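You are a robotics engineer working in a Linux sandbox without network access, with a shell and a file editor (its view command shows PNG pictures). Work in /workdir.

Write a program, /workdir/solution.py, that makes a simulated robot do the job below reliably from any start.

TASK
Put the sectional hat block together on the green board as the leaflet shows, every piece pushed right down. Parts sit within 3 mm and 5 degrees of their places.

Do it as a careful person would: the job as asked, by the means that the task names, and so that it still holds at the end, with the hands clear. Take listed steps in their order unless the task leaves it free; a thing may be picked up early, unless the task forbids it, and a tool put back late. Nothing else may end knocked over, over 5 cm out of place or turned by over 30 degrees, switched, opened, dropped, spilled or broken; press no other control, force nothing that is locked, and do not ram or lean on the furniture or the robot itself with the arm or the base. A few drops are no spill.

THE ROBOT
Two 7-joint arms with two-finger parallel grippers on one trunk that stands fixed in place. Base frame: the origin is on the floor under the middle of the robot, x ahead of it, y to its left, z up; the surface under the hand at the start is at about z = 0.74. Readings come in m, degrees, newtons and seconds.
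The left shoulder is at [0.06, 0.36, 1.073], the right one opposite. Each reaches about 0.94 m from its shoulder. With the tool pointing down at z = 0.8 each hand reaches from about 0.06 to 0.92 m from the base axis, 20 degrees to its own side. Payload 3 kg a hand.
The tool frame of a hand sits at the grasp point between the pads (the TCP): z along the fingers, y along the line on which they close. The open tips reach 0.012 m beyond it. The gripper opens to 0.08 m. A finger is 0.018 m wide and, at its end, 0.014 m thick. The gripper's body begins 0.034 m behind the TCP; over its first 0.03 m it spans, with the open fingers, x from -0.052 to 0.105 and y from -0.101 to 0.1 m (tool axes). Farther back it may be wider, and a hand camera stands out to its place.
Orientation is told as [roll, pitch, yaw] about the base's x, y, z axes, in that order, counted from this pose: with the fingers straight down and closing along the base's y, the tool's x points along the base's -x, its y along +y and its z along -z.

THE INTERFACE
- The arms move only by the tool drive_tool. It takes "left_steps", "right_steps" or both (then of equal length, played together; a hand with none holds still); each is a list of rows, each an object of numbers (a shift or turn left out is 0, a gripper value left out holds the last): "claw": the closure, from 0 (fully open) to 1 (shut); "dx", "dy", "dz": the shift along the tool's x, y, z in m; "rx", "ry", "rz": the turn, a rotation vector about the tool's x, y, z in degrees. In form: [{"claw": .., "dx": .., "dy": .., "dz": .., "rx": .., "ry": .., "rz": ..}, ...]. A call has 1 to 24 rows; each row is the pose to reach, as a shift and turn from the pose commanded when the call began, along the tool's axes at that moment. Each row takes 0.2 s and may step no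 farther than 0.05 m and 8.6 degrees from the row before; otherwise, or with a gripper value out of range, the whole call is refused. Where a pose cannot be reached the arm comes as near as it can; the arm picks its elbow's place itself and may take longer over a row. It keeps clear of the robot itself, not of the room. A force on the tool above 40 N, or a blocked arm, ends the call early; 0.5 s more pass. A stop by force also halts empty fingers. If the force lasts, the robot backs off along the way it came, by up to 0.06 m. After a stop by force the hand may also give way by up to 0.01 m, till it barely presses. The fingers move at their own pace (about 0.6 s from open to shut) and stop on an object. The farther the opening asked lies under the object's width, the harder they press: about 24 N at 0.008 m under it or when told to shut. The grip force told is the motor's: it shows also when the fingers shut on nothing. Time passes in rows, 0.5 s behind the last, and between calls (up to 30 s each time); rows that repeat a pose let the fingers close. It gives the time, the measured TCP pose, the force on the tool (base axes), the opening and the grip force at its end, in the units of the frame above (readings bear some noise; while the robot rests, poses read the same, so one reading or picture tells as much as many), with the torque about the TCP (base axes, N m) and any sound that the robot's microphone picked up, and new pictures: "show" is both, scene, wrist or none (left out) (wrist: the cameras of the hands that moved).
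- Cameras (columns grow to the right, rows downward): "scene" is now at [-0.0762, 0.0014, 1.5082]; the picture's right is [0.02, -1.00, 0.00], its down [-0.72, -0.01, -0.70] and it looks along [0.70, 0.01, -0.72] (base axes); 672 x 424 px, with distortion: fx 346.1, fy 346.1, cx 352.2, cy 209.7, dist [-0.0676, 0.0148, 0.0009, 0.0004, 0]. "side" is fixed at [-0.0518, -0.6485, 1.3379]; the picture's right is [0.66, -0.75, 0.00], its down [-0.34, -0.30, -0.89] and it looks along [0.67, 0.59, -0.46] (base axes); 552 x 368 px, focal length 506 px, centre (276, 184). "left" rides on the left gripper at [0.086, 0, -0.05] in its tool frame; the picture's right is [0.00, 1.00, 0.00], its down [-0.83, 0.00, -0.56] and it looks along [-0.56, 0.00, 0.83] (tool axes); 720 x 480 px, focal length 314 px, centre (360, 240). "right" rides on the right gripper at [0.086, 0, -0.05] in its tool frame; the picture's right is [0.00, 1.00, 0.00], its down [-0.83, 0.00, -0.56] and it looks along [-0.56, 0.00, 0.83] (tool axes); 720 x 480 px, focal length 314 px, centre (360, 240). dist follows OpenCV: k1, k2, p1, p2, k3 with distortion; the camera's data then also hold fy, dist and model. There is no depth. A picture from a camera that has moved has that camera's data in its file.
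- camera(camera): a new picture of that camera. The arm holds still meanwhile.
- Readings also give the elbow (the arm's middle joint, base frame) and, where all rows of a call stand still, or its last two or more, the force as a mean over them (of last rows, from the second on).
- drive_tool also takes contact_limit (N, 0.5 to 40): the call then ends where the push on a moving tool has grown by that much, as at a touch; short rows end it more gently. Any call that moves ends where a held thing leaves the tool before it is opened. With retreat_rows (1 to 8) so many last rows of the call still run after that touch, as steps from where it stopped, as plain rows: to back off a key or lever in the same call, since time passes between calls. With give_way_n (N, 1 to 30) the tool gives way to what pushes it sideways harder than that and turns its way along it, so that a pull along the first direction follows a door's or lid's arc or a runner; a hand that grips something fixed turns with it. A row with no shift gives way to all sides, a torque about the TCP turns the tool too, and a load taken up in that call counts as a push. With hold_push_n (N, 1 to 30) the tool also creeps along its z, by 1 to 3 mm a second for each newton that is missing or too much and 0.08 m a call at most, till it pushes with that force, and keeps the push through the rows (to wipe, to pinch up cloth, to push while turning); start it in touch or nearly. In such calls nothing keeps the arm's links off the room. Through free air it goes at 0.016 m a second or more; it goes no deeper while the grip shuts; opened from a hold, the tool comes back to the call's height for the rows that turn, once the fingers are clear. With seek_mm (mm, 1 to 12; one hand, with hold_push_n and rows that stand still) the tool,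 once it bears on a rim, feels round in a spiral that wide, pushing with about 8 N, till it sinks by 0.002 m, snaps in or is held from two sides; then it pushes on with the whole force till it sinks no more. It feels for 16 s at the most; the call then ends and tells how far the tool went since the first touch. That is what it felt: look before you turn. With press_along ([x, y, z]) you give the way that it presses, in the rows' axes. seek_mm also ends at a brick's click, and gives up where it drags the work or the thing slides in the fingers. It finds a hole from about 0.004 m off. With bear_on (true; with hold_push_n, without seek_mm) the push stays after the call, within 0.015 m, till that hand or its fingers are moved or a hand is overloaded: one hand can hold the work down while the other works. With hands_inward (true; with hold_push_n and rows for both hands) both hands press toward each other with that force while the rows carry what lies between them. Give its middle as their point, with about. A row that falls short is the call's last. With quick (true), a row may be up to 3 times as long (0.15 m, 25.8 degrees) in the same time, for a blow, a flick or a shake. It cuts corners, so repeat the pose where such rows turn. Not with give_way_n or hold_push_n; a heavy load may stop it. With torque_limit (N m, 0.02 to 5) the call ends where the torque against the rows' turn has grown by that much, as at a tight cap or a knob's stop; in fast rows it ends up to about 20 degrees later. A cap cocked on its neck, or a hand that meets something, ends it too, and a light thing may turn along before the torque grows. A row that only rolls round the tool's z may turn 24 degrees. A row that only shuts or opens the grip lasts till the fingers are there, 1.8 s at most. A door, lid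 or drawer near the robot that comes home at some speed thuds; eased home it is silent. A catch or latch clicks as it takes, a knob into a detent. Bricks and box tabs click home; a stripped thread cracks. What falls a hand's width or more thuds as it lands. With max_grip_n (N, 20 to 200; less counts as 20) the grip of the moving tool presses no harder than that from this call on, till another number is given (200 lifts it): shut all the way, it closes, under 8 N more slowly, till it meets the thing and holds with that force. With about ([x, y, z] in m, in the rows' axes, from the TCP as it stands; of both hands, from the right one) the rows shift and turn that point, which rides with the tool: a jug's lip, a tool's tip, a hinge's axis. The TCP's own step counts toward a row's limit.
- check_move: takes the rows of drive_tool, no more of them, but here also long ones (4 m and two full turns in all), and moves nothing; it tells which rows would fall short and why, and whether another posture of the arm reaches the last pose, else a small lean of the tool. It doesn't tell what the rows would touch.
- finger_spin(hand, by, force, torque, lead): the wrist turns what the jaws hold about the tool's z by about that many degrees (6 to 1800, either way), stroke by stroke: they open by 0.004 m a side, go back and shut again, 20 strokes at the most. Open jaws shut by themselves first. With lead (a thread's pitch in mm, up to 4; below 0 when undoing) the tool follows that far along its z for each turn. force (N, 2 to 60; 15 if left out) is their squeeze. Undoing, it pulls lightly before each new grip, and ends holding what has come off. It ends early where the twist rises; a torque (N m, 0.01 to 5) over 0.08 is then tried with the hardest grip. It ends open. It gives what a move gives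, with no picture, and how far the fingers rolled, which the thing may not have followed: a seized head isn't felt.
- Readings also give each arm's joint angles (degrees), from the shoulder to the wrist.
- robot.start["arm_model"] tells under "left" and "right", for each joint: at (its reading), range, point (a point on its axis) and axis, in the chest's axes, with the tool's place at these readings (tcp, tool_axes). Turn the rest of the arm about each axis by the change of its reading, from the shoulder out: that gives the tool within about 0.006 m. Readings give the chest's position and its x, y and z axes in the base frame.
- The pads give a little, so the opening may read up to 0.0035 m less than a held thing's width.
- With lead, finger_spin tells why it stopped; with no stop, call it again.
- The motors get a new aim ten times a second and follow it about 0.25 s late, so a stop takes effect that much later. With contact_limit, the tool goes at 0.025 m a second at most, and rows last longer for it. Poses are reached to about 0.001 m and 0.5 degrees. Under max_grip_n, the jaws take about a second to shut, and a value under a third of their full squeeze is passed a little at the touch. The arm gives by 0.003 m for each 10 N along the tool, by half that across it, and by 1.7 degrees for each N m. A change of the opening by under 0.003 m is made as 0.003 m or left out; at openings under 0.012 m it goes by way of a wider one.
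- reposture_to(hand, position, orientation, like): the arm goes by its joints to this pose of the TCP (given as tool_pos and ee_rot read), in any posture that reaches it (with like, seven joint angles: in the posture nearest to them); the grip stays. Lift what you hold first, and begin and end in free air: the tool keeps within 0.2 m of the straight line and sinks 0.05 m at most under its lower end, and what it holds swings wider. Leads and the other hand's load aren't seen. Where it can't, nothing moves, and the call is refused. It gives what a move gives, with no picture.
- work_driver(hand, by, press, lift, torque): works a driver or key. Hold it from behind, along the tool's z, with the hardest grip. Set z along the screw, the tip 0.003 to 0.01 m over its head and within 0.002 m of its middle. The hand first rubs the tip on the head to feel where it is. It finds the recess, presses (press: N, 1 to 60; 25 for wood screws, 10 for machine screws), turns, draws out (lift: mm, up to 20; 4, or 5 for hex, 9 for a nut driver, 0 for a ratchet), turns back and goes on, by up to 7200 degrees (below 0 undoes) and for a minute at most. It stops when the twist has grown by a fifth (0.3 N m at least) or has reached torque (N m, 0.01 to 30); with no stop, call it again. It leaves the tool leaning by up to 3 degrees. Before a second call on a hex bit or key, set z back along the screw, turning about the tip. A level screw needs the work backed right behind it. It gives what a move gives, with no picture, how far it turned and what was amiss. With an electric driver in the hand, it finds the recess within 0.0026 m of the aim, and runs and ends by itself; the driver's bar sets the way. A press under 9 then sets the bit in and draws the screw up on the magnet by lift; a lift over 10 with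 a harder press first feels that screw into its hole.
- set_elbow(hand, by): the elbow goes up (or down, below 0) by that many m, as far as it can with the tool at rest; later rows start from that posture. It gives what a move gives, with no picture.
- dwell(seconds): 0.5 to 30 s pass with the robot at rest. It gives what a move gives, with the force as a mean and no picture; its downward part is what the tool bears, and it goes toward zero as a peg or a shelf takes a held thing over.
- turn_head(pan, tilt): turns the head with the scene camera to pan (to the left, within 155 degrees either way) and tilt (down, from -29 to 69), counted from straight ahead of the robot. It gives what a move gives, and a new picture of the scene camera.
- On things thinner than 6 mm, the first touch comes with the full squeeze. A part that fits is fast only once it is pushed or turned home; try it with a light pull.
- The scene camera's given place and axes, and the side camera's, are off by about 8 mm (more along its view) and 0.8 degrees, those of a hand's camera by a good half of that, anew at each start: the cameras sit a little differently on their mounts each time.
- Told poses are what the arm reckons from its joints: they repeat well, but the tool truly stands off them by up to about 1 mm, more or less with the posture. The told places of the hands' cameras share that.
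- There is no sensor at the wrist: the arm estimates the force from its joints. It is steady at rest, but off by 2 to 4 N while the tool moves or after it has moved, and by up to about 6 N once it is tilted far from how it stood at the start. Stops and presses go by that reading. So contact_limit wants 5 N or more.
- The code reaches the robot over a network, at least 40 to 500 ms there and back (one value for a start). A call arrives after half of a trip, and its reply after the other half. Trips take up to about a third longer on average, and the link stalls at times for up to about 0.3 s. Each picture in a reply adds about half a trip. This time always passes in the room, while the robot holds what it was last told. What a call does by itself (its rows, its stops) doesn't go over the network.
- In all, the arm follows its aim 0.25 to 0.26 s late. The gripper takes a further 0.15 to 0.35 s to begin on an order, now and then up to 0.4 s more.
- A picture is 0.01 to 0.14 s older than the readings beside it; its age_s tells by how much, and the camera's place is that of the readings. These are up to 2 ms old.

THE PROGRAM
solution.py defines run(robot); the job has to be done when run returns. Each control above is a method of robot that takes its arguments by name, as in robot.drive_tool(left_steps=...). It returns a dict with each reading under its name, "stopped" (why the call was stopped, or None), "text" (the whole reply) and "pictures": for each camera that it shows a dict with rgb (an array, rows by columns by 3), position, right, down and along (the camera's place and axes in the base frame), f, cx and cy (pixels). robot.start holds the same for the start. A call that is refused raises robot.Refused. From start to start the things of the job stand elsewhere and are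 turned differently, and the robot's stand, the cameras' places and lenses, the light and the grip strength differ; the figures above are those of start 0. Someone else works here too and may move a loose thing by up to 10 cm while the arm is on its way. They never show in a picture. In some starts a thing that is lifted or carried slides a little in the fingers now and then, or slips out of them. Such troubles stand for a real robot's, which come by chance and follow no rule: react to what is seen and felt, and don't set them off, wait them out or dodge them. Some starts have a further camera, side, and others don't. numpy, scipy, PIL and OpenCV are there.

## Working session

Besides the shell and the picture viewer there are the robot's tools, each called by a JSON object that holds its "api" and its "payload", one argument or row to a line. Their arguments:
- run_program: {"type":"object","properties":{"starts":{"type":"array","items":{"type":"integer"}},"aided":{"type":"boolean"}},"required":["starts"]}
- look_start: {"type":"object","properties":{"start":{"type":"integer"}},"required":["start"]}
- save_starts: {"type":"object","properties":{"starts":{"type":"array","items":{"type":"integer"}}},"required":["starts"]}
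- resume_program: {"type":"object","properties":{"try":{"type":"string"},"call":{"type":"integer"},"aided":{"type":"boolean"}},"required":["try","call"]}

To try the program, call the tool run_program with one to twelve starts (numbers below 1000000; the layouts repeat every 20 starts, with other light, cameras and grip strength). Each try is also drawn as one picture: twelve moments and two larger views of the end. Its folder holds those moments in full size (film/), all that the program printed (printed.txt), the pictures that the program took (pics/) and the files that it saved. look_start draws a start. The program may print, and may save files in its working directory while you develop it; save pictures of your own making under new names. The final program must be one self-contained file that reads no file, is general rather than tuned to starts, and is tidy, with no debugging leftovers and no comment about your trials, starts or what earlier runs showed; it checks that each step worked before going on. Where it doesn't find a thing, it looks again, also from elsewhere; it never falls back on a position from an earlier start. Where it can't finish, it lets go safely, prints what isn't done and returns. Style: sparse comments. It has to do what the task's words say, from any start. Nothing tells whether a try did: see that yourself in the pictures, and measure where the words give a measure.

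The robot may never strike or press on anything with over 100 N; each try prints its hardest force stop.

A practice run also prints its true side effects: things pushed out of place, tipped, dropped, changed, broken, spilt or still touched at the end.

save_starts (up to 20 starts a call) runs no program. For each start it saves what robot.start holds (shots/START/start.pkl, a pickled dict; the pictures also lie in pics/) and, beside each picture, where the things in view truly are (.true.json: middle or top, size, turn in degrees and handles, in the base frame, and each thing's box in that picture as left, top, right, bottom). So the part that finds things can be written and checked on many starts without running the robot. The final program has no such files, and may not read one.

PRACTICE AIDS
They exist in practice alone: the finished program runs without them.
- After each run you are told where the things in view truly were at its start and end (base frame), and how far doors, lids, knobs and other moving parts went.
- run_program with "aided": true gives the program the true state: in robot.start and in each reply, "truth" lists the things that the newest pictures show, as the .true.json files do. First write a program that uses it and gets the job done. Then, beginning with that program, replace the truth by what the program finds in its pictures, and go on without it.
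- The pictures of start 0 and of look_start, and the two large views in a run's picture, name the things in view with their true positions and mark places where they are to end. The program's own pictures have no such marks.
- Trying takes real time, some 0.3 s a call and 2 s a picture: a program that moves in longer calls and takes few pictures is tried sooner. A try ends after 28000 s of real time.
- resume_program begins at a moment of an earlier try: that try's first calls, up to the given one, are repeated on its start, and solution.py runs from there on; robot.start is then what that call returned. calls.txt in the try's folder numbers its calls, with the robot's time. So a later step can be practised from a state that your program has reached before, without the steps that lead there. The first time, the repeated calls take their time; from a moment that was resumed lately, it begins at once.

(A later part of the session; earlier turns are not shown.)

```bash
cd /workdir && cat src/a_geom.py src/aa_hand.py src/b_shapes.py src/c_view.py
```

```text
"""Builds the sectional hat block on its board with two arms and their hand cameras."""
from collections import Counter, namedtuple
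from contextlib import suppress
from itertools import permutations, product

import cv2
import numpy as np
from scipy.ndimage import gaussian_filter1d
from scipy.optimize import least_squares
from scipy.spatial import ConvexHull
from scipy.spatial.transform import Rotation

TABLE_Z = 0.74
BOARD_HEIGHT = 0.018
CROWN_AXES = (0.074, 0.088)
BRIM_AXES = (0.117, 0.131)
CROWN_HEIGHT = 0.075
BRIM_HEIGHT = 0.024
SLOT_FLOOR = 0.005
FLAT = (0.006, 0.006, 0.0004, 0.1, 0.1, 5)
NUDGED = (0.003, 0.003, 0.002, 2, 2, 3)
FREE = (0.005, 0.005, 0.005, 5, 5, 5)
SEATED = (0.002, 0.002, 0.0003, 0.1, 0.1, 2)
UP = np.array([0.0, 0.0, 1.0])
TOOL_DOWN = np.diag([-1.0, 1.0, -1.0, 1.0])


# Rigid poses are 4 x 4 matrices; lengths are in m and angles in degrees.

def shift(x=0.0, y=0.0, z=0.0):
    pose = np.eye(4)
    pose[:3, 3] = x, y, z
    return pose


def moved(poses, offsets):
    """Poses shifted along the base's axes."""
    offsets = np.asarray(offsets)
    steps = np.zeros((*offsets.shape[:-1], 4, 4))
    steps[..., :3, 3] = offsets
    return poses + steps


def turn(x=0.0, y=0.0, z=0.0):
    pose = np.eye(4)
    pose[:3, :3] = Rotation.from_rotvec([x, y, z], degrees=True).as_matrix()
    return pose


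def twist(six):
    return shift(*six[:3]) @ turn(*six[3:])


def untwist(pose):
    return np.r_[pose[:3, 3], Rotation.from_matrix(pose[:3, :3]).as_rotvec(degrees=True)]


def inverse(pose):
    return np.linalg.inv(pose)


def stance(yaw=0.0, pitch=0.0, roll=0.0):
    """Tool orientation; a positive pitch raises the hand camera."""
    return turn(z=yaw) @ turn(y=pitch) @ turn(x=roll) @ TOOL_DOWN


def leaning(yaw, x, y):
    """Tool orientation as a yaw and then a lean about the base's level axes."""
    return turn(x, y) @ stance(yaw)


def apply(pose, points):
    origin = pose[..., None, :3, 3] if pose.ndim > 2 else pose[:3, 3]
    return np.asarray(points) @ pose[..., :3, :3].swapaxes(-1, -2) + origin


def flat_pose(x, y, z, yaw):
    return shift(x, y, z) @ turn(z=yaw)


def yaw_of(pose):
    return np.degrees(np.arctan2(pose[1, 0] - pose[0, 1], pose[0, 0] + pose[1, 1]))


def tilt_of(pose):
    return np.degrees(np.arccos(np.clip(pose[..., 2, 2], -1, 1)))


def is_near(pose, other, within, degrees):
    error = untwist(inverse(pose) @ other)
    return np.linalg.norm(error[:3]) < within and np.linalg.norm(error[3:]) < degrees


def polyline(stops, count):
    """Points along straight legs, about count of them in all, that include every stop but the first."""
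    stops = np.array(stops, float)
    lengths = np.linalg.norm(np.diff(stops, axis=0), axis=1)
    step = max(lengths.sum() / (count - len(lengths)), 0.004)
    return [point for a, b, length in zip(stops, stops[1:], lengths)
            for point in np.linspace(a, b, int(length / step) + 2)[1:]]


def poses_along(stops, step):
    """Tool poses through stops of position, yaw and lean, with a soft beginning and end."""
    legs = np.diff(stops, axis=0)
    rows = np.maximum(np.linalg.norm(legs[:, :3], axis=1) / step, np.linalg.norm(legs[:, 3:], axis=1) / 7)
    rows = np.r_[0, np.cumsum(rows + 1e-9)]
    count = int(rows[-1]) + 1
    marks = np.r_[0.4, np.arange(1, count), count - 0.4, count] if count > 2 else np.arange(count) + 1.0
    columns = [np.interp(marks * rows[-1] / count, rows, column) for column in np.transpose(stops)]
    return [shift(*row[:3]) @ leaning(*row[3:]) for row in zip(*columns)]


def wrap(angle, period=360.0):
    return (angle + period / 2) % period - period / 2


def unit(vectors):
    return vectors / (np.linalg.norm(vectors, axis=-1, keepdims=True) + 1e-12)


def dots(a, b):
    return (a * b).sum(-1)


def box_corners(xs, ys, zs):
    return np.array(list(product(xs, ys, zs)), float)


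def hull_planes(points):
    return np.unique(ConvexHull(points).equations.round(5), axis=0)


def chords(planes, starts, directions):
    """Where lines enter and leave a convex solid, in multiples of their directions."""
    rate = directions @ planes[:, :3].T
    rate = np.where(np.abs(rate) < 1e-9, 1e-9, rate)
    cut = -(starts @ planes[:, :3].T + planes[:, 3]) / rate
    return np.where(rate < 0, cut, -np.inf).max(-1), np.where(rate > 0, cut, np.inf).min(-1)



# Boxes around the hand's body, rear housing, camera and wrist, in the tool frame.
HAND_BOXES = (((-0.028, 0.028), (-0.104, 0.104), (-0.1, -0.032)), ((-0.054, -0.028), (-0.07, 0.07), (-0.09, -0.04)),
              ((0.03, 0.107), (-0.02, 0.02), (-0.085, -0.038)), ((-0.06, 0.06), (-0.06, 0.06), (-0.25, -0.1)))
PAD = box_corners(np.linspace(-0.008, 0.008, 5), (0,), np.linspace(-0.007, 0.011, 10))


def finger_corners(opening):
    """Convex parts of both fingers."""
    parts = []
    for side in (-1, 1):
        pad = box_corners((-0.009, 0.009), side * (opening / 2 + np.array([0, 0.014])), (-0.008, 0.012))
        root = box_corners((-0.0105, 0.0105), side * (opening / 2 + np.array([0.006, 0.026])), (-0.034,))
        parts += [pad, np.vstack([pad[pad[:, 2] < 0], root])]
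    return parts


def hand_outline():
    """Points on the hand, and for each how it moves along the tool's y as the fingers open."""
    body = []
    for box in HAND_BOXES:
        spacing = 0.011 if box[2][1] > -0.05 else 0.04
        xs, ys = (np.linspace(a, b, int((b - a) / spacing) + 2) for a, b in box[:2])
        body += [box_corners(xs, ys, box[2][1:]), box_corners(box[0], ys[::2], np.linspace(*box[2], 4)[:-1])]
    finger = np.vstack([box_corners((-0.009, 0, 0.009), (0, 0.007, 0.014), (0.012,))] + [
        box_corners((-0.01, 0.01), (inner, outer), (z,))
        for inner, outer, z in ((0, 0.015, -0.002), (0.002, 0.018, -0.014), (0.004, 0.022, -0.024))])
    points = np.vstack(body + [finger, finger * [1, -1, 1]])
    spread = np.zeros(len(points))
    spread[-2 * len(finger):] = np.repeat([0.5, -0.5], len(finger))
    return points, spread[:, None] * [0, 1, 0]


HAND_POINTS, HAND_SPREAD = hand_outline()


def hand_points(opening):
    return HAND_POINTS + np.minimum(opening, 0.08)[..., None, None] * HAND_SPREAD


def hand_gap(points, opening=None):
    """How far a set of points keeps from all that the hand sweeps along its z; with an opening, the fingers count."""
    x, y, z = points[..., 0], np.abs(points[..., 1]), points[..., 2]
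    gaps = [np.max([xs[0] - x, x - xs[1], y - ys[1], z - zs[1]], 0) for xs, ys, zs in HAND_BOXES]
    if opening is not None:
        gaps.append(np.max([np.abs(x) - 0.0105, y - np.asarray(opening)[..., None] / 2 - 0.026, z - 0.012], 0))
    return np.min(gaps, (0, -1))

class Shape:
    """A kind of piece, as a stack of outlines. Its x points outward from the board's middle, and its origin lies
    under the middle of its bounding box. It may be let go up to drop above its seat; entry tells how far out
    it comes down, and the height at which it moves over the seat."""

    def __init__(self, name, rings, wood, seats, pinches, drop, entry=(0.0, 0.02), holes=(), parts=None):
        rings = np.array(rings, float)
        self.name, self.wood, self.seats, self.drop, self.entry = name, wood, seats, drop, entry
        self.radius = (rings[..., 0].max() + rings[..., 0].min()) / 2
        self.rings = rings - [self.radius, 0, 0]
        self.corners = self.rings.reshape(-1, 3)
        self.height = self.corners[:, 2].max()
        parts = [self.rings[:, part].reshape(-1, 3) for part in parts or [slice(None)]]
        self.solids = [hull_planes(part) for part in parts]
        self.volume = sum(ConvexHull(part).volume for part in parts)
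        self.holes = [(x - self.radius, y) for x, y in holes]
        self.points, self.tangents, self.faces = self.sample_edges()
        middle = self.points[np.abs(self.points[:, 1]) < 0.025]
        self.core = (middle.min(0) + middle.max(0)) / 2
        grid = box_corners(*(np.linspace(a, b, int((b - a) / 0.011) + 2) for a, b in zip(self.corners.min(0), self.corners.max(0))))
        self.skin = np.vstack([self.points[::2], grid[self.contains(grid, 1e-4)]])
        self.grasps, self.widths, self.costs = map(np.concatenate, zip(*map(self.list_grasps, pinches)))

    def turned(self, pose, rotation):
        """The pose after a turn about the piece's core."""
        return pose @ shift(*self.core) @ rotation @ shift(*-self.core)

    def contains(self, points, margin):
        return np.any([(points @ planes[:, :3].T + planes[:, 3] < margin).all(-1) for planes in self.solids], 0)

    def list_grasps(self, pinch):
        """Tool poses from all around a pinch, with the widths gripped and a cost for a small or off-centre hold."""
        tools = shift(-self.radius) @ pinch @ AROUND
        closing = tools[:, :3, 1]
        enter, leave = np.swapaxes([chords(planes - [0, 0, 0, 1e-5], apply(tools, PAD), closing[:, None])
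                                    for planes in self.solids], 0, 1)
        near, far = np.where(enter < leave, enter, 1).min(0), np.where(enter < leave, leave, -1).max(0)
        first, last = near.min(1, keepdims=True), far.max(1, keepdims=True)
        share = ((near < first + 0.003) & (far > last - 0.003) & (near < far)).mean(1)
        tools[:, :3, 3] += closing * (first + last) / 2
        lever = np.linalg.norm(np.cross((tools[:, :3, 3] - self.core) * [1, 1, 0.3], closing), axis=1)
        good = (share > 0.17) & (hand_gap(apply(inverse(tools), self.skin)) > 0.001)
        cost = 2 * (1 / share[good] - 1) ** 1.5 + (lever[good] * self.volume / 4e-6 / share[good]) ** 2
        return tools[good], (last - first)[good, 0], cost

    def sample_edges(self, spacing=0.003):
        """Points along all edges, with the edge's direction and the normals of its two faces."""
        ring, ahead = self.rings, np.roll(self.rings, -1, 1)
        walls = unit(np.cross(ahead[1:] - ring[:-1], ring[1:] - ahead[:-1]))
        cap = np.tile([0.0, 0.0, 1.0], (1, ring.shape[1], 1))
        faces = np.concatenate([-cap, walls, cap])
        groups = [(ring, ahead, faces[:-1], faces[1:]), (ring[:-1], ring[1:], walls, np.roll(walls, 1, 1))]
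        samples = []
        for group in groups:
            for a, b, first, second in zip(*(g.reshape(-1, 3) for g in group)):
                count = max(1, int(np.linalg.norm(b - a) / spacing))
                samples += [(a + (b - a) * (i + 0.5) / count, unit(b - a), first, second) for i in range(count)]
        for (x, y), t in product(self.holes, np.linspace(0, 2 * np.pi, 12, endpoint=False)):
            out = np.array([np.cos(t), np.sin(t), 0])
            samples.append(([x, y, self.height] + HOLE_RADIUS * out, np.cross(out, [0, 0, 1]), [0, 0, 1], -out))
        samples = np.array(samples, float)
        return samples[:, 0], samples[:, 1], samples[:, 2:]

    def visible(self, eye):
        """Indices of the edge points that an eye (in the piece's frame) sees, and which are on the outline."""
        facing = dots((eye - self.points)[:, None], self.faces) > 0
        outline = facing[:, 0] != facing[:, 1]
        index = np.nonzero(outline | (facing.all(1) & (dots(self.faces[:, 0], self.faces[:, 1]) < 0.55)))[0]
        if len(self.solids) > 1:
            outside = self.points[index] + 0.002 * self.faces[index].sum(1)
            index = index[~hidden(eye, outside, [(planes, np.eye(4)) for planes in self.solids])]
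        return index, outline[index]


def brim_rings(inner, outer, half_angle, bevel=0.0):
    def wall(axes, inset, side):
        end = half_angle - inset / np.mean(axes)
        points = arc(*np.subtract(axes, side * inset), end - bevel / np.mean(axes), 13)
        first, last = arc(*np.subtract(axes, side * (inset + bevel)), end, 2)
        return ([first, *points, last] if bevel else points)[::side]

    levels = [(0, bevel), (bevel, 0), (BRIM_HEIGHT - bevel, 0), (BRIM_HEIGHT, bevel)][::1 if bevel else 3]
    return [[(x, y, z) for x, y in wall(outer, inset, 1) + wall(inner, inset, -1)] for z, inset in levels]


def brim_parts(count):
    """Splits a curved outline with count points on each wall into four nearly convex parts."""
    cuts = np.linspace(0, count - 1, 5).round().astype(int)
    return [np.r_[a:b + 1, 2 * count - 1 - b:2 * count - a] for a, b in zip(cuts, cuts[1:])]


def crown_rings(axes, outline, shoulder=0.014):
    """Outlines of a cut from the crown, whose top edge is rounded; outline(a, b, z) gives one."""
    levels = [(0, 0)] + [(CROWN_HEIGHT - shoulder * (1 - np.sin(t)), shoulder * (1 - np.cos(t)))
                         for t in np.linspace(0, np.pi / 2, 5)]
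    return [[(x, y, z) for x, y in outline(axes[0] - inset, axes[1] - inset, z)] for z, inset in levels]


def arc(a, b, half_angle, count):
    return [(a * np.cos(t), b * np.sin(t)) for t in np.linspace(-half_angle, half_angle, count)]


def end_outline(a, b, _):
    return arc(a, b, np.arccos(0.03 / a), 17)


def side_outline(a, b, z):
    inner = 0.0185 + 0.006 * z / CROWN_HEIGHT
    return [(inner, -0.0229)] + arc(a, b, np.arcsin(0.0229 / b), 5) + [(inner, 0.0229)]


def slip_outline(a, b, _):
    return [(x, side * b * np.sqrt(1 - (x / a) ** 2))
            for x, side in ((0.0235, -1), (0.0295, -1), (0.0295, 1), (0.0235, 1))]


def slip_rings():
    foot, *rest = crown_rings(CROWN_AXES[::-1], slip_outline)
    return [[(x + 0.6 * (0.0265 - x), y, 0) for x, y, _ in foot], [(x, y, 0.0075) for x, y, _ in foot], *rest]


def wedge_rings():
    return [[(x, -y, z), (x, y, z), (-x, y, z), (-x, -y, z)]
            for x, y, z in ((0.0182, 0.02, 0), (0.0186, 0.0228, 0.005), (0.024, 0.0228, CROWN_HEIGHT - 0.0003))]


def pinches(axis, xs, ys, zs):
    """Tool poses that close along one of the piece's axes, on a grid given in mm."""
    closing = {"x": stance(90), "y": stance(), "z": stance(roll=90)}[axis]
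    return [shift(*point / 1000) @ closing for point in box_corners(xs, ys, zs)]


def brim_pinches(a, b):
    return [shift(a * np.cos(t), b * np.sin(t), z) @ stance(90 + np.degrees(np.arctan2(a * np.sin(t), b * np.cos(t))))
            for t in np.linspace(-0.5, 0.5, 11) for z in (0.016, 0.019, 0.022, 0.025, 0.028)]


AROUND = np.array([turn(z=flip) @ turn(y=angle) for flip in (0, 180) for angle in range(0, 360, 6)])
END_PINCHES = pinches("x", [59], [0], [20, 52, 57, 62]) + pinches("z", [40, 48, 56, 64], range(-40, 41, 10), [37.5])
SIDE_PINCHES = (pinches("x", [48], [-8, 0, 8], [18, 37, 52, 57, 62]) + pinches("y", [39, 47, 55], [0], [18, 37, 52, 60])
                + pinches("z", [32, 42, 52], [-12, 0, 12], [37.5]))
WEDGE_PINCHES = (pinches("y", [-8, 0, 8], [0], [18, 37, 57, 74, 77]) + pinches("x", [0], [-8, 0, 8], [18, 37, 57])
                 + pinches("z", [-10, 0, 10], [-12, 0, 12], [37.5]))
SLIP_PINCHES = (pinches("x", [26.5], [-55, -30, -15, 0, 15, 30, 55], [8, 37, 64, 76])
                + pinches("z", [14, 16.3, 36.7, 39], [-48, -40, -30, 0, 30, 40, 48], [37.5]))

HOLE_RADIUS = 0.006
LONG_BRIM = Shape("long brim piece", brim_rings((0.076, 0.09), BRIM_AXES, 0.774, 0.0012), "light", (0, 180),
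                  brim_pinches(0.0965, 0.1105), 0.013, (0.0, 0.02), [(0.0886, -0.0417), (0.0886, 0.0417)], brim_parts(15))
SHORT_BRIM = Shape("short brim piece", brim_rings((0.0903, 0.076), (0.131, 0.1167), 0.774), "dark", (-90, 90),
                   brim_pinches(0.1105, 0.0965), 0.013, (0.004, 0.0218), [(0.1013, -0.0363), (0.1013, 0.0363)], brim_parts(13))
END = Shape("crown end piece", crown_rings(CROWN_AXES[::-1], end_outline), "light", (90, -90), END_PINCHES, 0.006, (-0.01, 0.0195))
SIDE = Shape("crown side piece", crown_rings(CROWN_AXES, side_outline), "light", (0, 180), SIDE_PINCHES, 0.0095, (-0.003, 0.0195))
WEDGE = Shape("crown wedge", wedge_rings(), "dark", (0,), WEDGE_PINCHES, 0.016)
SLIP = Shape("sizing slip", slip_rings(), "red", (90, -90), SLIP_PINCHES, 0.014)
BOARD_CORNERS = box_corners((-0.1225, 0.1225), (-0.135, 0.135), (-BOARD_HEIGHT, 0))
LEAFLET_ORDER = (LONG_BRIM, SHORT_BRIM, END, SIDE, WEDGE, SLIP)
PEGS = [(sx * x, sy * y, height) for sx, sy in product((-1, 1), repeat=2) for x, y, height in
        ((0.0885, 0.042, 0.02), (0.0365, 0.1015, 0.02), (0.028, 0.054, 0.015), (0.048, 0, 0.015))]


class Piece:
    def __init__(self, shape, pose, seat=None):
        self.shape, self.pose, self.seat = shape, pose, seat

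    def core(self):
        return apply(self.pose, self.shape.core)

    def stands(self):
        return tilt_of(self.pose) < 3 and self.pose[2, 3] < TABLE_Z + SLOT_FLOOR + 0.002

    def rests(self):
        """Whether it stands, or lies flat on the table."""
        return self.stands() or is_near(self.pose, laid_flat(self.shape, self.pose), 0.001, 1)

    def solids(self):
        return [(planes, self.pose) for planes in self.shape.solids]


def seat_pose(board, shape, seat):
    return board @ turn(z=seat) @ shift(shape.radius)


def fits_seat(shape, seat, pose, above=0.003):
    """Whether a piece is in its seat, or up to so far above it. The wedge has play until the slips are in."""
    error = untwist(inverse(seat) @ pose)
    angle = wrap(yaw_of(inverse(seat) @ pose), 180 if shape is WEDGE else 360)
    play = 0.008 if shape is WEDGE else 0.0035
    return np.hypot(*error[:2]) < play and abs(error[2]) < above and abs(angle) < 5 and tilt_of(pose) < 5


def laid_flat(shape, pose):
    """The pose in which the piece's most downward face lies on the table."""
    normals = np.vstack(shape.solids)[:, :3] @ pose[:3, :3].T
    core = shift(*apply(pose, shape.core))
    pose = core @ turn(*np.degrees(np.cross(UP, normals[normals[:, 2].argmin()]))) @ inverse(core) @ pose
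    return shift(z=TABLE_Z - apply(pose, shape.corners)[:, 2].min()) @ pose


def furniture_height(board, points):
    """The table with the two leaflets behind the board (one leans back, one forward) and the cabinet beside it."""
    ahead, aside, _ = np.moveaxis(apply(inverse(board), points), -1, 0)
    foot = 0.156 - 0.1 * np.maximum(aside - 0.15, 0)
    leaflets = np.where((aside < -0.05) & (ahead > 0.19), 1.0, 2 * (ahead - foot))
    return TABLE_Z + np.clip(leaflets, 0.115 * ((aside < -0.54) & (ahead > 0.03)), 0.27)


def edge_distance(board, points):
    """How far points are inside the working part of the table."""
    ahead, aside, _ = np.moveaxis(apply(inverse(board), points), -1, 0)
    return np.min([ahead + 0.39, aside + 0.55, 0.6 - aside], 0)


class View:
    """One picture with its camera; pose is the told one until a mount correction is put on."""

    def __init__(self, picture, mount=None, balance=1.0):
        self.rgb = (picture["rgb"] / balance).astype(np.float32)
        u, _, vt = np.linalg.svd(np.column_stack([picture[k] for k in ("right", "down", "along")]))
        self.told = shift(*picture["position"])
        self.told[:3, :3] = u @ vt
        self.pose = self.told if mount is None else self.told @ mount
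        self.focal = np.array([picture["f"], picture.get("fy", picture["f"])])
        self.centre = np.array([picture["cx"], picture["cy"]]) - 0.5
        self.radial = picture.get("dist", (0.0, 0.0))[:2]
        self.tool = None
        self.solids = []
        self.fingers = np.zeros(self.rgb.shape[:2], np.uint8)

    def project(self, points, pose=None):
        pose = self.pose if pose is None else pose
        local = (points - pose[:3, 3]) @ pose[:3, :3]
        ray = np.clip(local[..., :2] / np.maximum(local[..., 2:], 1e-3), -3, 3)
        r2 = (ray ** 2).sum(-1, keepdims=True)
        return ray * (1 + self.radial[0] * r2 + self.radial[1] * r2 ** 2) * self.focal + self.centre

    def sample(self, image, pixels):
        pixels = pixels.astype(np.float32)
        return cv2.remap(image, pixels[..., 0], pixels[..., 1], cv2.INTER_LINEAR, borderMode=cv2.BORDER_REPLICATE)

    def contains(self, pixels, margin=4):
        return ((pixels > margin) & (pixels < np.array(self.rgb.shape[1::-1]) - 1 - margin)).all(-1)

    def profiles(self, pixels, normals, steps):
        """Colours along each normal, averaged over a short stretch of the edge."""
        along = np.stack([normals[:, 1], -normals[:, 0]], 1)[:, None]
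        line = pixels[:, None] + steps[None, :, None] * normals[:, None]
        return sum(self.sample(self.rgb, line + k * along) for k in (-1.5, 0, 1.5)) / 3


# The band of redness, log((R + 15) / (G + 15)) with the table as grey, that each wood shows at these levels of R.
RED_LEVELS = (0, 30, 60, 150, 200, 255)
TINTS = {"light": ((0, 0.12, 0.12, 0.1, 0.06, 0.03), (0.1, 0.33, 0.27, 0.23, 0.19, 0.14)),
         "dark": ((0, 0.2, 0.2, 0.15, 0.11, 0.1), (0.1, 0.58, 0.5, 0.42, 0.35, 0.2)),
         "red": ((0, 0.4, 0.48, 0.42, 0.32, 0.25), (0.1, 1.0, 1.1, 0.9, 0.8, 0.7))}


def likeness(colours, wood):
    """How well colours fit a wood, from 0 to 1. Near black nothing can be told; glare may well be light wood."""
    red, green = colours[..., 0], colours[..., 1]
    tint = np.log((red + 15) / (green + 15))
    low, high = (np.interp(red, RED_LEVELS, band) for band in TINTS[wood])
    fit = np.clip(0.5 + np.minimum(tint - low, high - tint) / 0.05, 0, 1)
    fit = 0.3 + (fit - 0.3) * np.clip(np.minimum(red - 6, 250 - green) / 30, 0, 1)
    return np.maximum(fit, np.clip((green - 165) / 50, 0, 0.75)) if wood == "light" else fit


def plane_grid(low, high, z, step):
    xs, ys = (np.arange(low[i], high[i], step) for i in (0, 1))
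    return np.stack(np.meshgrid(xs, ys, [z], indexing="ij"), -1)[:, :, 0]


def best_peaks(response, trust, steps, reach):
    """Per row, the place and clearness (0 to 1) of the best local peak, near and trusted ones preferred."""
    left, mid, right, trust = response[:, :-2], response[:, 1:-1], response[:, 2:], trust[:, 1:-1]
    away = np.abs(steps[1:-1]) / np.reshape(reach, (-1, 1))
    merit = np.where((mid > left) & (mid >= right) & (away <= 1), trust * mid / (3 + mid) * (1 - 0.6 * away ** 2), 0)
    best = np.arange(len(mid)), merit.argmax(1)
    a, b, c = left[best], mid[best], right[best]
    fine = np.clip((a - c) / (2 * (a - 2 * b + c) - 1e-9), -0.5, 0.5)
    return steps[best[1] + 1] + fine * (steps[1] - steps[0]), (merit[best] > 0) * trust[best] * np.clip(b - 0.3, 0, 1)


def image_normals(view, points, tangents):
    pixels = view.project(points)
    along = unit(view.project(points + 1e-3 * tangents) - pixels)
    return pixels, np.stack([-along[:, 1], along[:, 0]], 1)


def board_lines():
    """Points and directions on the white outline that is painted on the board."""
    points, tangents = [], []
    t = np.linspace(0, 2 * np.pi, 120, endpoint=False)
    for a, b in (CROWN_AXES, BRIM_AXES):
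        points.append(np.c_[a * np.cos(t), b * np.sin(t)])
        tangents.append(np.c_[-a * np.sin(t), b * np.cos(t)])
    strokes = [((-0.06, y), (0.06, y), 20) for y in (-0.03, -0.023, 0.023, 0.03)]
    strokes += [((x, -0.017), (x, 0.017), 8) for x in (-0.018, 0.018)]
    for corner in np.array(list(product((-1, 1), repeat=2))) / np.sqrt(2):
        strokes.append((corner * np.add(CROWN_AXES, 0.005), corner * np.add(BRIM_AXES, -0.005), 8))
    for start, end, count in strokes:
        points.append(np.linspace(start, end, count))
        tangents.append(np.tile(np.subtract(end, start), (count, 1)))
    return tuple(np.pad(a, ((0, 0), (0, 1))) for a in (np.vstack(points), unit(np.vstack(tangents))))


LINE_POINTS, LINE_TANGENTS = board_lines()


def search_board(view, low, high, step=0.002):
    """Coarse pose of the board in one picture, and how well its white lines match there."""
    grid = plane_grid(np.subtract(low, 0.14), np.add(high, 0.14), TABLE_Z + BOARD_HEIGHT, step)
    pixels = view.project(grid)
    grey = np.log(view.sample(view.rgb.mean(2), pixels) + 20)
    ridge = cv2.morphologyEx(grey, cv2.MORPH_TOPHAT, np.ones((7, 7), np.uint8))
    ridge = cv2.GaussianBlur(np.minimum(ridge, 0.4) * view.contains(pixels), (0, 0), 1.0)
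    ridge += np.random.default_rng(0).normal(0, 0.01, ridge.shape).astype(np.float32)
    half = int(0.14 / step)
    best = (-1.0, None)
    for yaw in range(-90, 90, 4):
        stencil = np.zeros((2 * half + 1,) * 2, np.float32)
        cells = (apply(turn(z=yaw), LINE_POINTS)[:, :2] / step).round().astype(int) + half
        stencil[cells[:, 0], cells[:, 1]] = 1
        match = cv2.matchTemplate(ridge, cv2.GaussianBlur(stencil, (0, 0), 1.5), cv2.TM_CCOEFF_NORMED)
        _, score, _, (j, i) = cv2.minMaxLoc(match)
        if score > best[0]:
            best = (score, flat_pose(*grid[i + half, j + half], yaw))
    return best


def hidden(eye, points, solids):
    """Which points have one of the convex solids (planes, pose) between them and the eye."""
    blocked, rays = np.zeros(len(points), bool), points - eye
    for planes, pose in solids:
        enter, leave = chords(planes @ inverse(pose), eye, rays)
        blocked |= np.maximum(enter, 0) < np.minimum(leave, 1) - 0.002 / np.linalg.norm(rays, axis=1)
    return blocked
```

```bash
cd /workdir && cat src/d_fit.py src/e_find.py
```

```text
# Model points with the pixels and normals at which they were found, how clearly, and the search width.
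Match = namedtuple("Match", "points pixels normals strength width")


def match_marks(view, pose, points, tangents, reach, solids, respond):
    """Searches across each point's line, within reach (m), for the best peak of a response."""
    eye, world = view.pose[:3, 3], apply(pose, points)
    pixels, normals = image_normals(view, world, tangents @ pose[:3, :3].T)
    seen = np.nonzero(view.contains(pixels))[0]
    seen = seen[~hidden(eye, world[seen], [*solids, *view.solids])]
    if len(seen) < 5:
        return []
    pixels, normals = pixels[seen], normals[seen]
    width = np.clip(reach * view.focal[0] / np.linalg.norm(world[seen] - eye, axis=1), 1.5, 25)
    steps = np.arange(-width.max() - 6, width.max() + 6, 0.5)
    offset, strength = best_peaks(*respond(view.profiles(pixels, normals, steps), seen), steps, width)
    return [Match(points[seen], pixels + offset[:, None] * normals, normals, strength, width)]


def ridge_response(colours, _):
    ridge = -150 * gaussian_filter1d(np.log(colours.mean(2) + 30), 3.2, axis=1, order=2)
    return np.maximum(ridge, 0), np.ones_like(ridge)


def match_piece(view, shape, pose, reach, solids):
    eye = apply(inverse(pose), view.pose[:3, 3])
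    index, outline = shape.visible(eye)
    points, tangents = shape.points[index], shape.tangents[index]
    # Directions are chosen so that the image normals point out of the piece.
    tangents = tangents * np.sign(dots(np.cross(points - eye, tangents), shape.faces[index].sum(1)) + 1e-12)[:, None]

    def respond(colours, seen):
        slope = gaussian_filter1d(colours, 2.0, axis=1, order=1)
        tint = slope - slope.mean(2, keepdims=True)
        edge = 50 * np.sqrt(slope.mean(2) ** 2 + 2 * (tint ** 2).sum(2)) / (colours.mean((1, 2))[:, None] + 25)
        wood = likeness(colours, shape.wood)
        inside, outside = np.roll(wood, 4, axis=1), np.roll(wood, -4, axis=1)
        return edge, (0.15 + 0.85 * inside) * np.where(outline[seen, None], 1 - 0.4 * outside, 0.3 + 0.7 * outside)

    return match_marks(view, pose, points, tangents, reach, solids, respond)


def match_board(view, board, reach, seated=(), solids=()):
    """Finds the white lines and the edges of the seated pieces; all points are in the board's frame."""
    placed = [Piece(p.shape, seat_pose(board, p.shape, p.seat)) for p in seated]
    solids = [*solids, *(solid for piece in placed for solid in piece.solids())]
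    widened = [(planes - [0, 0, 0, 0.003], pose) for planes, pose in solids]
    matches = match_marks(view, board, LINE_POINTS, LINE_TANGENTS, reach, widened, ridge_response)
    for piece in placed:
        matches += [match._replace(points=apply(inverse(board) @ piece.pose, match.points))
                    for match in match_piece(view, piece.shape, piece.pose, reach, solids)]
    return matches


def pose_rows(view, pose, points, normals):
    """How far points move along their image normals per unit of twist in the pose's frame."""
    world = apply(pose, points)
    base = view.project(world)
    slope = np.stack([dots(view.project(world + 1e-5 * pose[:3, i]) - base, normals) for i in range(3)], 1) / 1e-5
    return np.c_[slope, np.cross(points, slope) * np.pi / 180]


def fit(matcher, pose, views, spread, reaches):
    """Draws a pose onto the marks found in the views; spread says how free its six components are.
    Returns the pose and the share of the marks that the pictures bear out."""
    prior, spread, support = pose, np.asarray(spread, float), 0.0
    for reach in reaches:
        found = [(view, match) for view in views for match in matcher(view, pose, reach)]
        if not found:
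            return pose, 0.0
        strength, width = (np.concatenate([match[k] for _, match in found]) for k in (3, 4))
        rows = np.vstack([pose_rows(view, pose, m.points, m.normals) for view, m in found]) * spread
        for _ in range(4):
            errors = np.concatenate([dots(view.project(apply(pose, m.points)) - m.pixels, m.normals) for view, m in found])
            weights = 30 * len(views) / len(errors) * strength / (1 + (errors / np.maximum(0.25 * width, 0.5)) ** 2)
            pull = rows.T @ (weights * errors) + untwist(inverse(prior) @ pose) / spread
            pose = pose @ twist(-spread * np.linalg.solve(rows.T @ (rows * weights[:, None]) + np.eye(6), pull))
        support = np.mean(strength * np.exp(-0.5 * errors ** 2))
    return pose, support


def fit_piece(shape, pose, views, spread, reaches, solids=(), frame=None):
    """Fits a piece; spread is meant in the given frame, else in the piece's own."""
    frame = pose if frame is None else frame
    offset = inverse(frame) @ pose

    def matcher(view, at, reach):
        return [match._replace(points=apply(offset, match.points))
                for match in match_piece(view, shape, at @ offset, reach, solids)]

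    frame, support = fit(matcher, frame, views, spread, reaches)
    return frame @ offset, support


def fit_board(board, views, spread, reaches, seated=(), solids=()):
    return fit(lambda view, at, reach: match_board(view, at, reach, seated, solids), board, views, spread, reaches)


def calibrate(views, board):
    """Fits the camera's mount and the board's pose to several pictures of the empty board."""
    found = []
    for view in views:
        _, seen = search_board(view, board[:2, 3] - 0.035, board[:2, 3] + 0.035)
        seen = seen @ turn(z=180 * round((yaw_of(board) - yaw_of(seen)) / 180))
        seen, _ = fit_board(seen, [view], [0.01, 0.01, 0.01, 1, 1, 3], (0.006, 0.004, 0.002, 0.001))
        found += [(view, match) for match in match_board(view, seen, 0.001)]
    prior = np.r_[np.zeros(6), board[:2, 3], TABLE_Z + BOARD_HEIGHT, yaw_of(board)]
    spread = np.r_[0.004, 0.004, 0.008, [0.5] * 3, 0.1, 0.1, 0.0007, 20.0]
    strength = np.concatenate([match.strength for _, match in found])

    def misfit(x):
        mount, pose = twist(x[:6]), flat_pose(*x[6:])
        return np.concatenate([dots(view.project(apply(pose, m.points), view.told @ mount) - m.pixels, m.normals)
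                               for view, m in found])

    def cost(x, scale):
        error = misfit(x)
        return np.r_[0.2 * strength * error / np.sqrt(1 + np.abs(error) / scale), (x - prior) / spread]

    guess = prior
    for scale in (5.0, 0.7):
        guess = least_squares(cost, guess, args=(scale,), x_scale="jac").x
    return twist(guess[:6]), flat_pose(*guess[6:]), np.mean(strength * (np.abs(misfit(guess)) < 1.5))


def table_tint(views, board):
    """The colour of the table in front of the board, scaled to a green of 1."""
    grid = apply(board, plane_grid((-0.25, -0.3), (-0.15, 0.3), -BOARD_HEIGHT, 0.005))
    colours = np.vstack([view.sample(view.rgb, view.project(grid))[view.contains(view.project(grid))] for view in views]) + 1
    return np.median(colours / colours[:, 1:2], 0) if len(colours) else 1.0


class Hull:
    """For each wood, the space that shows its colour from all sides."""
    CELL = 0.004

    def __init__(self, views, board, low, high):
        self.low = np.array([*low, TABLE_Z - self.CELL])
        axes = [np.arange(a, b, self.CELL) for a, b in zip(self.low, (*high, TABLE_Z + 0.2))]
        self.grid, seen = np.stack(np.meshgrid(*axes, indexing="ij"), -1), []
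        for view in views:
            colours = cv2.GaussianBlur(view.rgb, (0, 0), 1.0)
            woods = np.stack([likeness(colours, wood) for wood in TINTS], -1)
            # A piece of another wood may be in front, so that counts for a little.
            woods = np.maximum(woods, 0.4 * woods.max(-1, keepdims=True)).astype(np.float32)
            woods[view.fingers > 0] = np.nan
            pixels = view.project(self.grid.reshape(len(self.grid), -1, 3))
            seen.append(np.where(view.contains(pixels, 1)[..., None], view.sample(woods, pixels), np.nan))
        self.filled = np.nan_to_num(np.sort(seen, 0)[:3].mean(0)).reshape(*self.grid.shape[:3], -1)
        self.filled[(edge_distance(board, self.grid) < 0) | (self.grid[..., 2] < furniture_height(board, self.grid) - 0.001)] = 0

    def erase(self, piece):
        near = np.linalg.norm(self.grid - apply(piece.pose, piece.shape.core), axis=-1) < 0.11
        near[near] = piece.shape.contains(apply(inverse(piece.pose), self.grid[near]), 0.004)
        self.filled[near] = 0

    def score(self, shape, poses, count):
        """High where the piece's surface is in the hull and its surroundings are not."""
        some = slice(None, None, len(shape.points) // count + 1)
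        points, normals = shape.points[some], unit(shape.faces[some].sum(1))
        shells = np.vstack([points - 0.002 * normals, points + 0.008 * normals])
        cells = (poses[:, :3, :3] @ shells.T + (poses[:, :3, 3] - self.low)[..., None]) / self.CELL + 0.5
        index = np.ravel_multi_index(tuple(cells.astype(int).swapaxes(0, 1)), self.grid.shape[:3], "clip")
        inside, outside = self.filled[..., list(TINTS).index(shape.wood)].ravel()[index].reshape(len(poses), 2, -1).mean(2).T
        return inside - 0.6 * outside

    def climb(self, shape, poses, freedom, rng):
        """Improves each pose by random steps; gives the scores and poses, the best first."""
        for size in np.geomspace(1.5, 0.25, 10):
            steps = rng.normal(size=(16, 6)) * freedom * size * [1, 1, 1, 1.5, 1.5, 1.5]
            steps = np.array([np.eye(4)] + [shape.turned(np.eye(4), twist(step)) for step in steps])
            tries = poses[:, None] @ steps
            scores = self.score(shape, tries.reshape(-1, 4, 4), 100).reshape(len(poses), -1)
            poses = tries[np.arange(len(poses)), scores.argmax(1)]
        order = np.argsort(-scores.max(1))
        return scores.max(1)[order], poses[order]

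    def places(self, shape, tumbled):
        """Spots where the piece may be, each with the clearly different poses that it may have there."""
        rng, count = np.random.default_rng(0), 40000 if tumbled else 15000
        filled = self.filled[..., list(TINTS).index(shape.wood)] > 0.6
        height = TABLE_Z + SLOT_FLOOR * (shape is SLIP) + shape.core[2]
        cores = self.grid[filled & (tumbled or np.abs(self.grid[..., 2] - height) < 0.6 * self.CELL)]
        if not len(cores):
            return []
        cores, turns = rng.choice(cores, count), rng.normal(size=(count, 4))
        if tumbled:
            turns[::2, :2] *= 0.25
        else:
            turns[:, :2], cores[:, 2] = 0, height
        poses = np.tile(np.eye(4), (count, 1, 1))
        poses[:, :3, :3], poses[:, :3, 3] = Rotation.from_quat(turns).as_matrix(), cores
        poses = poses @ shift(*-shape.core)
        freedom = np.multiply(FREE, [1] * 6 if tumbled else [1, 1, 0, 0, 0, 1])
        order = np.argsort(-self.score(shape, poses, 50))
        cells = (cores[order, :2] / 0.04).round()
        best = np.concatenate([order[(cells == cell).all(1)][:25] for cell in np.unique(cells[:300], axis=0)])
        spots = []
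        for score, pose in zip(*self.climb(shape, poses[best], freedom, rng)):
            core = apply(pose, shape.core)
            if score > 0.35 and len(spots) < 5 and all(np.linalg.norm(core - other) > 0.025 for other, _ in spots):
                twins = [shape.turned(pose, turn(*angles))
                         for angles in Rotation.create_group("O" if tumbled else "C4").as_rotvec(degrees=True)]
                scores, twins = self.climb(shape, np.array([pose] + twins), freedom / 2, rng)
                kept = []
                for twin in twins[scores > scores[0] - 0.13]:
                    if len(kept) < 10 and not any(is_near(twin, other, 1, 30) for other in kept):
                        kept.append(twin)
                spots.append((core, kept))
        return [poses for _, poses in spots]


FLIPS = (np.eye(4), turn(x=180), turn(y=180), turn(z=180))


def overlap(shape, pose, solids):
    """The share of a piece that would lie inside other things."""
    points = apply(pose, shape.points - 0.003 * unit(shape.faces.sum(1)))
    inside = [(apply(inverse(at), points) @ planes[:, :3].T + planes[:, 3] < 0).all(1) for planes, at in solids]
    return np.any(inside, 0).mean()


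def poses_at_seat(shape, seat, relief):
    """Poses of a piece that sticks in its seat or leans near it."""
    leaning = np.array([shape.turned(seat @ shift(x), turn(y=angle))
                        for x, angle in product((-0.045, -0.03, -0.015, 0, 0.015), (-90, -55, -25, 0, 25, 55, 90))])
    leaning = moved(leaning, np.outer(-0.003 - relief.clearance(leaning, shape.skin), UP))
    return [*leaning, *moved(seat, np.outer(np.arange(0, shape.height, 0.01), UP))]


def locate(shape, hull, views, solids, relief=None, seats=()):
    """The pose in which the pictures bear the piece out best, with its support. Given the relief,
    the piece may also have tumbled or may stick in one of the seats."""

    def refined(pose, spread):
        frame = shift(*apply(pose, shape.core))
        pose, support = fit_piece(shape, pose, views, spread, (0.008, 0.005, 0.003, 0.002, 0.002), solids, frame)
        return pose, support - overlap(shape, pose, solids)

    def settled(pose):
        pose, support = refined(pose, FREE)
        if shape.holes and pose[2, 2] < 0:
            pose, support = refined(pose @ shift(z=shape.height) @ turn(x=180), FREE)
        flat = laid_flat(shape, pose)
        propped = relief.clearance(pose, shape.skin) < 0.004 and not is_near(pose, flat, 0.005, 4)
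        return [(pose, support - 0.05)] * int(propped) + [refined(flat, FLAT) for _ in range(int(is_near(pose, flat, 0.012, 12)))]

    def rounds():
        for poses in hull.places(shape, False):
            yield [refined(pose, FLAT) for pose in poses]
        if relief:
            for poses in hull.places(shape, True):
                yield [found for pose in poses for found in settled(pose)]
            for seat in seats:
                yield [found for pose in poses_at_seat(shape, seat, relief) for found in settled(pose)]

    best = (None, 0.0)
    for fits in rounds():
        for count, turns in ((5, FLIPS[:1]), (2, FLIPS), (4, FLIPS[:1])) if relief else ():
            fits.sort(key=lambda found: -found[1])
            fits += [found for pose, _ in fits[:count] for flip in turns for found in settled(shape.turned(pose, flip))]
        best = max([best, *fits], key=lambda found: found[1])
        if best[1] > (0.75 if relief else 0.62):
            break
    return best
```

```bash
cd /workdir && cat src/f_arm.py
```

```text
class Trouble(Exception):
    """A step did not work out."""


class Mishap(Trouble):
    """A piece has fallen, which says little against the plan."""


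GIVE = 0.0003  # m per N along the tool
LEGS = np.array([np.interp(range(73), (0, 14, 58, 72), weights) for weights in np.eye(4)]).T
ASIDES = np.array([np.zeros(6)] + [np.r_[apply(turn(z=heading), (-length, 0, 0)), 0, 0, 0]
                                   for heading in range(0, 360, 30) for length in (0.05, 0.11, 0.19)])


class Arm:
    def __init__(self, robot, side):
        self.robot, self.side = robot, side
        self.sign = 1 if side == "left" else -1
        self.mount = np.eye(4)
        self.balance = 1.0
        self.board = None
        self.load = None
        self.stopped = None
        self.avoided = []
        self.read(robot.start)
        self.camera = inverse(self.pose) @ View(robot.start["pictures"][side]).told
        self.shoulder = np.add(robot.start["chest position"], robot.start["arm_model"][side]["point"][0])
        self.rest = shift(0.36, 0.48 * self.sign, 1.02) @ stance()

    def read(self, reply):
        roll, pitch, yaw = reply[self.side + "_ee_rot"]
        self.pose = self.aim = shift(*reply[self.side + "_tool_pos"]) @ stance(yaw, pitch, roll)
        self.opening = reply[self.side + "_opening"]
        self.joints = reply[self.side + "_joint angles"]
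        self.reply = reply

    def strain(self, poses):
        """A cost that grows as the arm nears its full stretch, its tightest fold or the end of its last joint."""
        axis = poses[..., :3, 2]
        back = self.shoulder - poses[..., :3, 3] + 0.207 * axis
        toward = unit(back - dots(back, axis)[..., None] * axis)
        stretch = np.linalg.norm(back - 0.088 * toward, axis=-1)
        spin = np.degrees(np.arctan2(dots(toward, poses[..., :3, 1]), dots(toward, poses[..., :3, 0])))
        spin = np.abs(wrap(spin + 45 * self.sign))
        cost = (np.maximum(np.maximum(stretch - 0.685, 0.23 - stretch), 0) / 0.012) ** 2 + (np.maximum(spin - 120, 0) / 16) ** 2
        for pose in self.avoided:
            cost = cost + 8 * (np.abs((poses - pose) / [0.15, 0.15, 0.15, 0.12]).max((-1, -2)) < 1)
        return np.where((stretch < 0.713) & (stretch > 0.17) & (spin < 152), cost, np.inf)

    def angles(self, pose):
        """Yaw and lean, with the yaw on the branch that the last joint can reach."""
        lean = unit(np.cross(pose[:3, 2], UP)) * tilt_of(pose @ TOOL_DOWN)
        yaw = yaw_of(turn(*-lean) @ pose @ TOOL_DOWN)
        x, y = pose[:2, 3] - self.shoulder[:2]
        middle = np.degrees(np.arctan2(y, x)) - 45 * self.sign
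        return np.array([middle + wrap(yaw - middle), *lean[:2]])

    def drive(self, poses, opening=None, **options):
        """Plays the poses as rows; tells whether they ran through without a stop."""
        for first in range(0, len(poses), 24):
            batch, back = poses[first:first + 24], inverse(self.aim)
            rows = [dict(zip(("dx", "dy", "dz", "rx", "ry", "rz"), untwist(back @ p).tolist())) for p in batch]
            if opening is not None:
                for row in rows:
                    row["claw"] = float(np.clip(1 - opening / 0.08, 0, 1))
            self.read(self.robot.drive_tool(**{self.side + "_steps": rows}, **options))
            self.stopped = None if "left the tool" in str(self.reply["stopped"]) else self.reply["stopped"]
            self.check_load()
            if self.stopped or not self.is_at(batch[-1]):
                break
            if self.is_at(batch[-1], 0.002, 1.0):
                self.aim = batch[-1] @ twist(0.3 * untwist(inverse(batch[-1]) @ self.pose))
        return not self.stopped

    def check_load(self):
        if self.load and self.reply[self.side + "_gripper_force"] < 8:
            self.read(self.robot.dwell(seconds=1.5))
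        if self.load and self.opening < self.load.width / 2:
            (piece, held, _), self.load = self.load, None
            piece.pose = self.pose @ held
            raise Mishap(f"the {piece.shape.name} slipped out of the fingers")

    def coordinates(self, pose):
        return np.r_[pose[:3, 3], self.angles(pose)]

    def line(self, goal, step):
        return poses_along([self.coordinates(self.aim), self.coordinates(goal)], step)

    def is_at(self, goal, within=0.005, degrees=2.0):
        return is_near(self.pose, goal, within, degrees)

    def move(self, goal, step=0.03, opening=None, **options):
        """Goes straight to the goal; tells whether it arrived."""
        for _ in range(3):
            if not self.drive(self.line(goal, step), opening, **options):
                return False
            if self.is_at(goal):
                return True
        return False

    def go(self, goal, step=0.03, opening=None, **options):
        if not self.move(goal, step, opening, **options):
            self.fail(goal)

    def fail(self, goal):
        self.avoided.append(goal)
        raise Trouble(f"the {self.side} hand did not get through: {self.stopped or 'out of reach'}")

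    def lift_elbow(self):
        """Long moves let the elbow wander sideways; this brings it back up."""
        x, y, _ = unit((self.pose[:3, 3] - 0.207 * self.pose[:3, 2] - self.shoulder) * [1, 1, 0])
        if abs(np.dot(self.reply[self.side + "_elbow"] - self.shoulder, [-y, x, 0])) > 0.06:
            self.read(self.robot.set_elbow(hand=self.side, by=0.3))

    def is_twisted(self):
        return abs(self.joints[2]) > 55 or not self.load and (abs(self.joints[4]) > 110 or self.joints[5] < 0)

    def park(self, relief):
        """Goes to the resting place and takes the arm's natural posture there."""
        if not self.is_at(self.rest, 0.02, 10):
            try:
                self.travel(relief, self.rest)
            except Mishap:
                raise
            except Trouble:
                self.move(moved(self.pose, max(1.0 - self.pose[2, 3], 0) * UP))
                if self.pose[2, 3] < 0.9:
                    raise
        for offset in ((0, 0, 0), (0, 0, 0.1), (0.1, -0.08 * self.sign, 0.05), (0, 0, 0)):
            if self.is_at(self.rest, 0.11, 10) and abs(self.joints[2]) < 20 and not self.is_twisted():
                break
            with suppress(self.robot.Refused):
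                self.read(self.robot.reposture_to(hand=self.side, position=(self.rest[:3, 3] + offset).tolist(),
                                                  orientation=[0, 0, 0], like=[-20, -40, 0, 160, 0, 65, -20]))

    def rise(self, height):
        self.go(shift(z=height) @ self.aim, 0.015)

    def grip(self, opening):
        self.drive([self.aim] * 2, opening)

    def look(self):
        view = View(self.robot.camera(camera=self.side)["pictures"][self.side], self.mount, self.balance)
        view.tool = view.told @ inverse(self.camera)
        for corners in finger_corners(self.opening):
            grown = corners + 0.0015 * np.sign(corners - corners.mean(0))
            view.solids.append((hull_planes(grown), view.tool))
            cv2.fillConvexPoly(view.fingers, cv2.convexHull(view.project(apply(view.tool, grown)).astype(np.int32)), 1)
        return view

    def viewpoint(self, relief, target, distance, yaw, pitch):
        """A free and reachable tool pose, near the wished yaw and pitch, that looks at the target."""
        sight = np.array([-np.sin(np.radians(22)), 0, np.cos(np.radians(22))])
        offsets = np.array(list(product(range(-180, 180, 15), range(-30, 31, 10), (0, 0.05, 0.1))))
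        poses = np.array([shift(*target) @ stance(yaw + a, pitch + b)
                          @ shift(*(-(distance + c) * sight - self.camera[:3, 3])) for a, b, c in offsets])
        cost = ((offsets / [30, 12, 0.04]) ** 2).sum(1) + self.strain(poses)
        cost[(relief.clearance(poses, hand_points(0.08)) < 0.012) | (poses[:, 2, 3] < TABLE_Z + 0.11)] = np.inf
        return poses[cost.argmin()] if np.isfinite(cost.min()) else None

    def fingertips(self, relief, spots):
        """The best tool pose for touching the first spot with the closed fingertips and going on through
        the others, and its cost."""
        offsets = np.array(list(product(range(-180, 180, 15), range(-36, 37, 6))))
        yaw = self.angles(self.pose)[0]
        tools = np.array([shift(z=0.009 * abs(np.sin(np.radians(b)))) @ stance(yaw + a, b) @ shift(z=-0.012) for a, b in offsets])
        cost = ((offsets / [120, 12]) ** 2).sum(1)
        for spot in spots:
            cost += self.strain(moved(tools, spot)) / len(spots)
            cost[relief.clearance(moved(tools, spot), HAND_POINTS[HAND_POINTS[:, 2] < 0]) < 0.003] = np.inf
        return cost.min(), moved(tools[cost.argmin()], spots[0])

    def stroke(self, relief, tool, offset, push, level=True):
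        """Feels for a top with the closed fingertips and draws them along it, pushing down with so many N."""
        self.travel(relief, shift(z=0.03) @ tool)
        self.grip(0)
        self.move(shift(z=-0.015) @ tool, 0.004, contact_limit=6)
        log("  touch %.1f" % ((self.pose[2, 3] - tool[2, 3]) * 1e3), st(self))
        step = min(np.linalg.norm(offset) / 8, 0.005)
        if level:
            self.drive(self.line(moved(self.pose, offset - GIVE * push * UP), step))
        else:
            self.drive(self.line(moved(self.aim, offset), step), 0, hold_push_n=push, press_along=(-self.aim[2, :3]).tolist())
        log("  dragged", mm(untwist(inverse(tool) @ self.pose)), st(self))
        self.rise(0.04)

    def routes(self, relief, goal, points, asides):
        """Ways to the goal in three legs, of which the middle one turns the hand, and their costs; asides tell
        where the legs meet. A load stays low, and is best kept off other things and off the table's edges."""
        first, last = self.coordinates(self.pose), self.coordinates(goal)
        stops = LEGS @ np.array([[first, first + a, last + b, last] for a, b in asides])
        turns = np.array([leaning(*angles) for angles in stops[0, :, 3:]])
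        level = stops[..., 2] - relief.clearance(moved(turns, stops[..., :3]), points, bool(self.load)) + 0.02
        steps = np.linalg.norm(np.diff(stops, axis=1) * [1, 1, 0, 0.001, 0.001, 0.001], axis=-1)
        if self.load:
            along = np.pad(steps.cumsum(1), ((0, 0), (1, 0)))
            level[:, -1] = last[2]
            stops[..., 2] = (level[:, None] - 3 * np.maximum(np.abs(along[:, None] - along[..., None]) - 0.035, 0)).max(-1)
        else:
            stops[..., 2] = np.maximum(stops[..., 2], level.max(1, keepdims=True))
        poses = moved(turns, stops[..., :3])
        steps = np.c_[stops[:, 0, 2] - first[2], np.hypot(steps, np.diff(stops[..., 2]))]
        harm = 0.1 + (relief.fall_risk(poses @ self.load.held, self.load.piece.shape) if self.load else 0)
        return stops, (steps * harm).sum(1) + 0.02 * np.minimum(self.strain(poses), 100).mean(1)

    def route(self, relief, goal, opening):
        points = hand_points(0.08 if opening else self.opening)
        if self.load:
            points = np.vstack([points, apply(self.load.held, self.load.piece.shape.skin)])
        choices, best = ASIDES if self.load else ASIDES[:4], [ASIDES[0], ASIDES[3]]
        for end in (0, 1, 0):
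            asides = np.array([best] * len(choices))
            asides[:, end] = choices
            best = asides[self.routes(relief, goal, points[::3], asides)[1].argmin()]
        return self.routes(relief, goal, points, [best])[0][0]

    def travel(self, relief, goal, opening=None):
        """Goes up as far as it must, across and down."""
        for _ in range(4):
            if self.is_at(goal):
                break
            stops = self.route(relief, goal, opening)
            if stops[0, 2] > self.pose[2, 3] + 0.002:
                self.rise(stops[0, 2] - self.pose[2, 3])
            poses = poses_along([self.coordinates(self.aim), *stops[1:], self.coordinates(goal)], 0.02 if self.load else 0.03)
            for batch in np.array_split(poses, len(poses) // 24 + 1):
                arrived = self.drive(batch, opening) and self.is_at(batch[-1])
                self.lift_elbow()
                if not arrived:
                    break
            if self.stopped:
                break
        if self.stopped or not self.is_at(goal):
            self.fail(goal)
```

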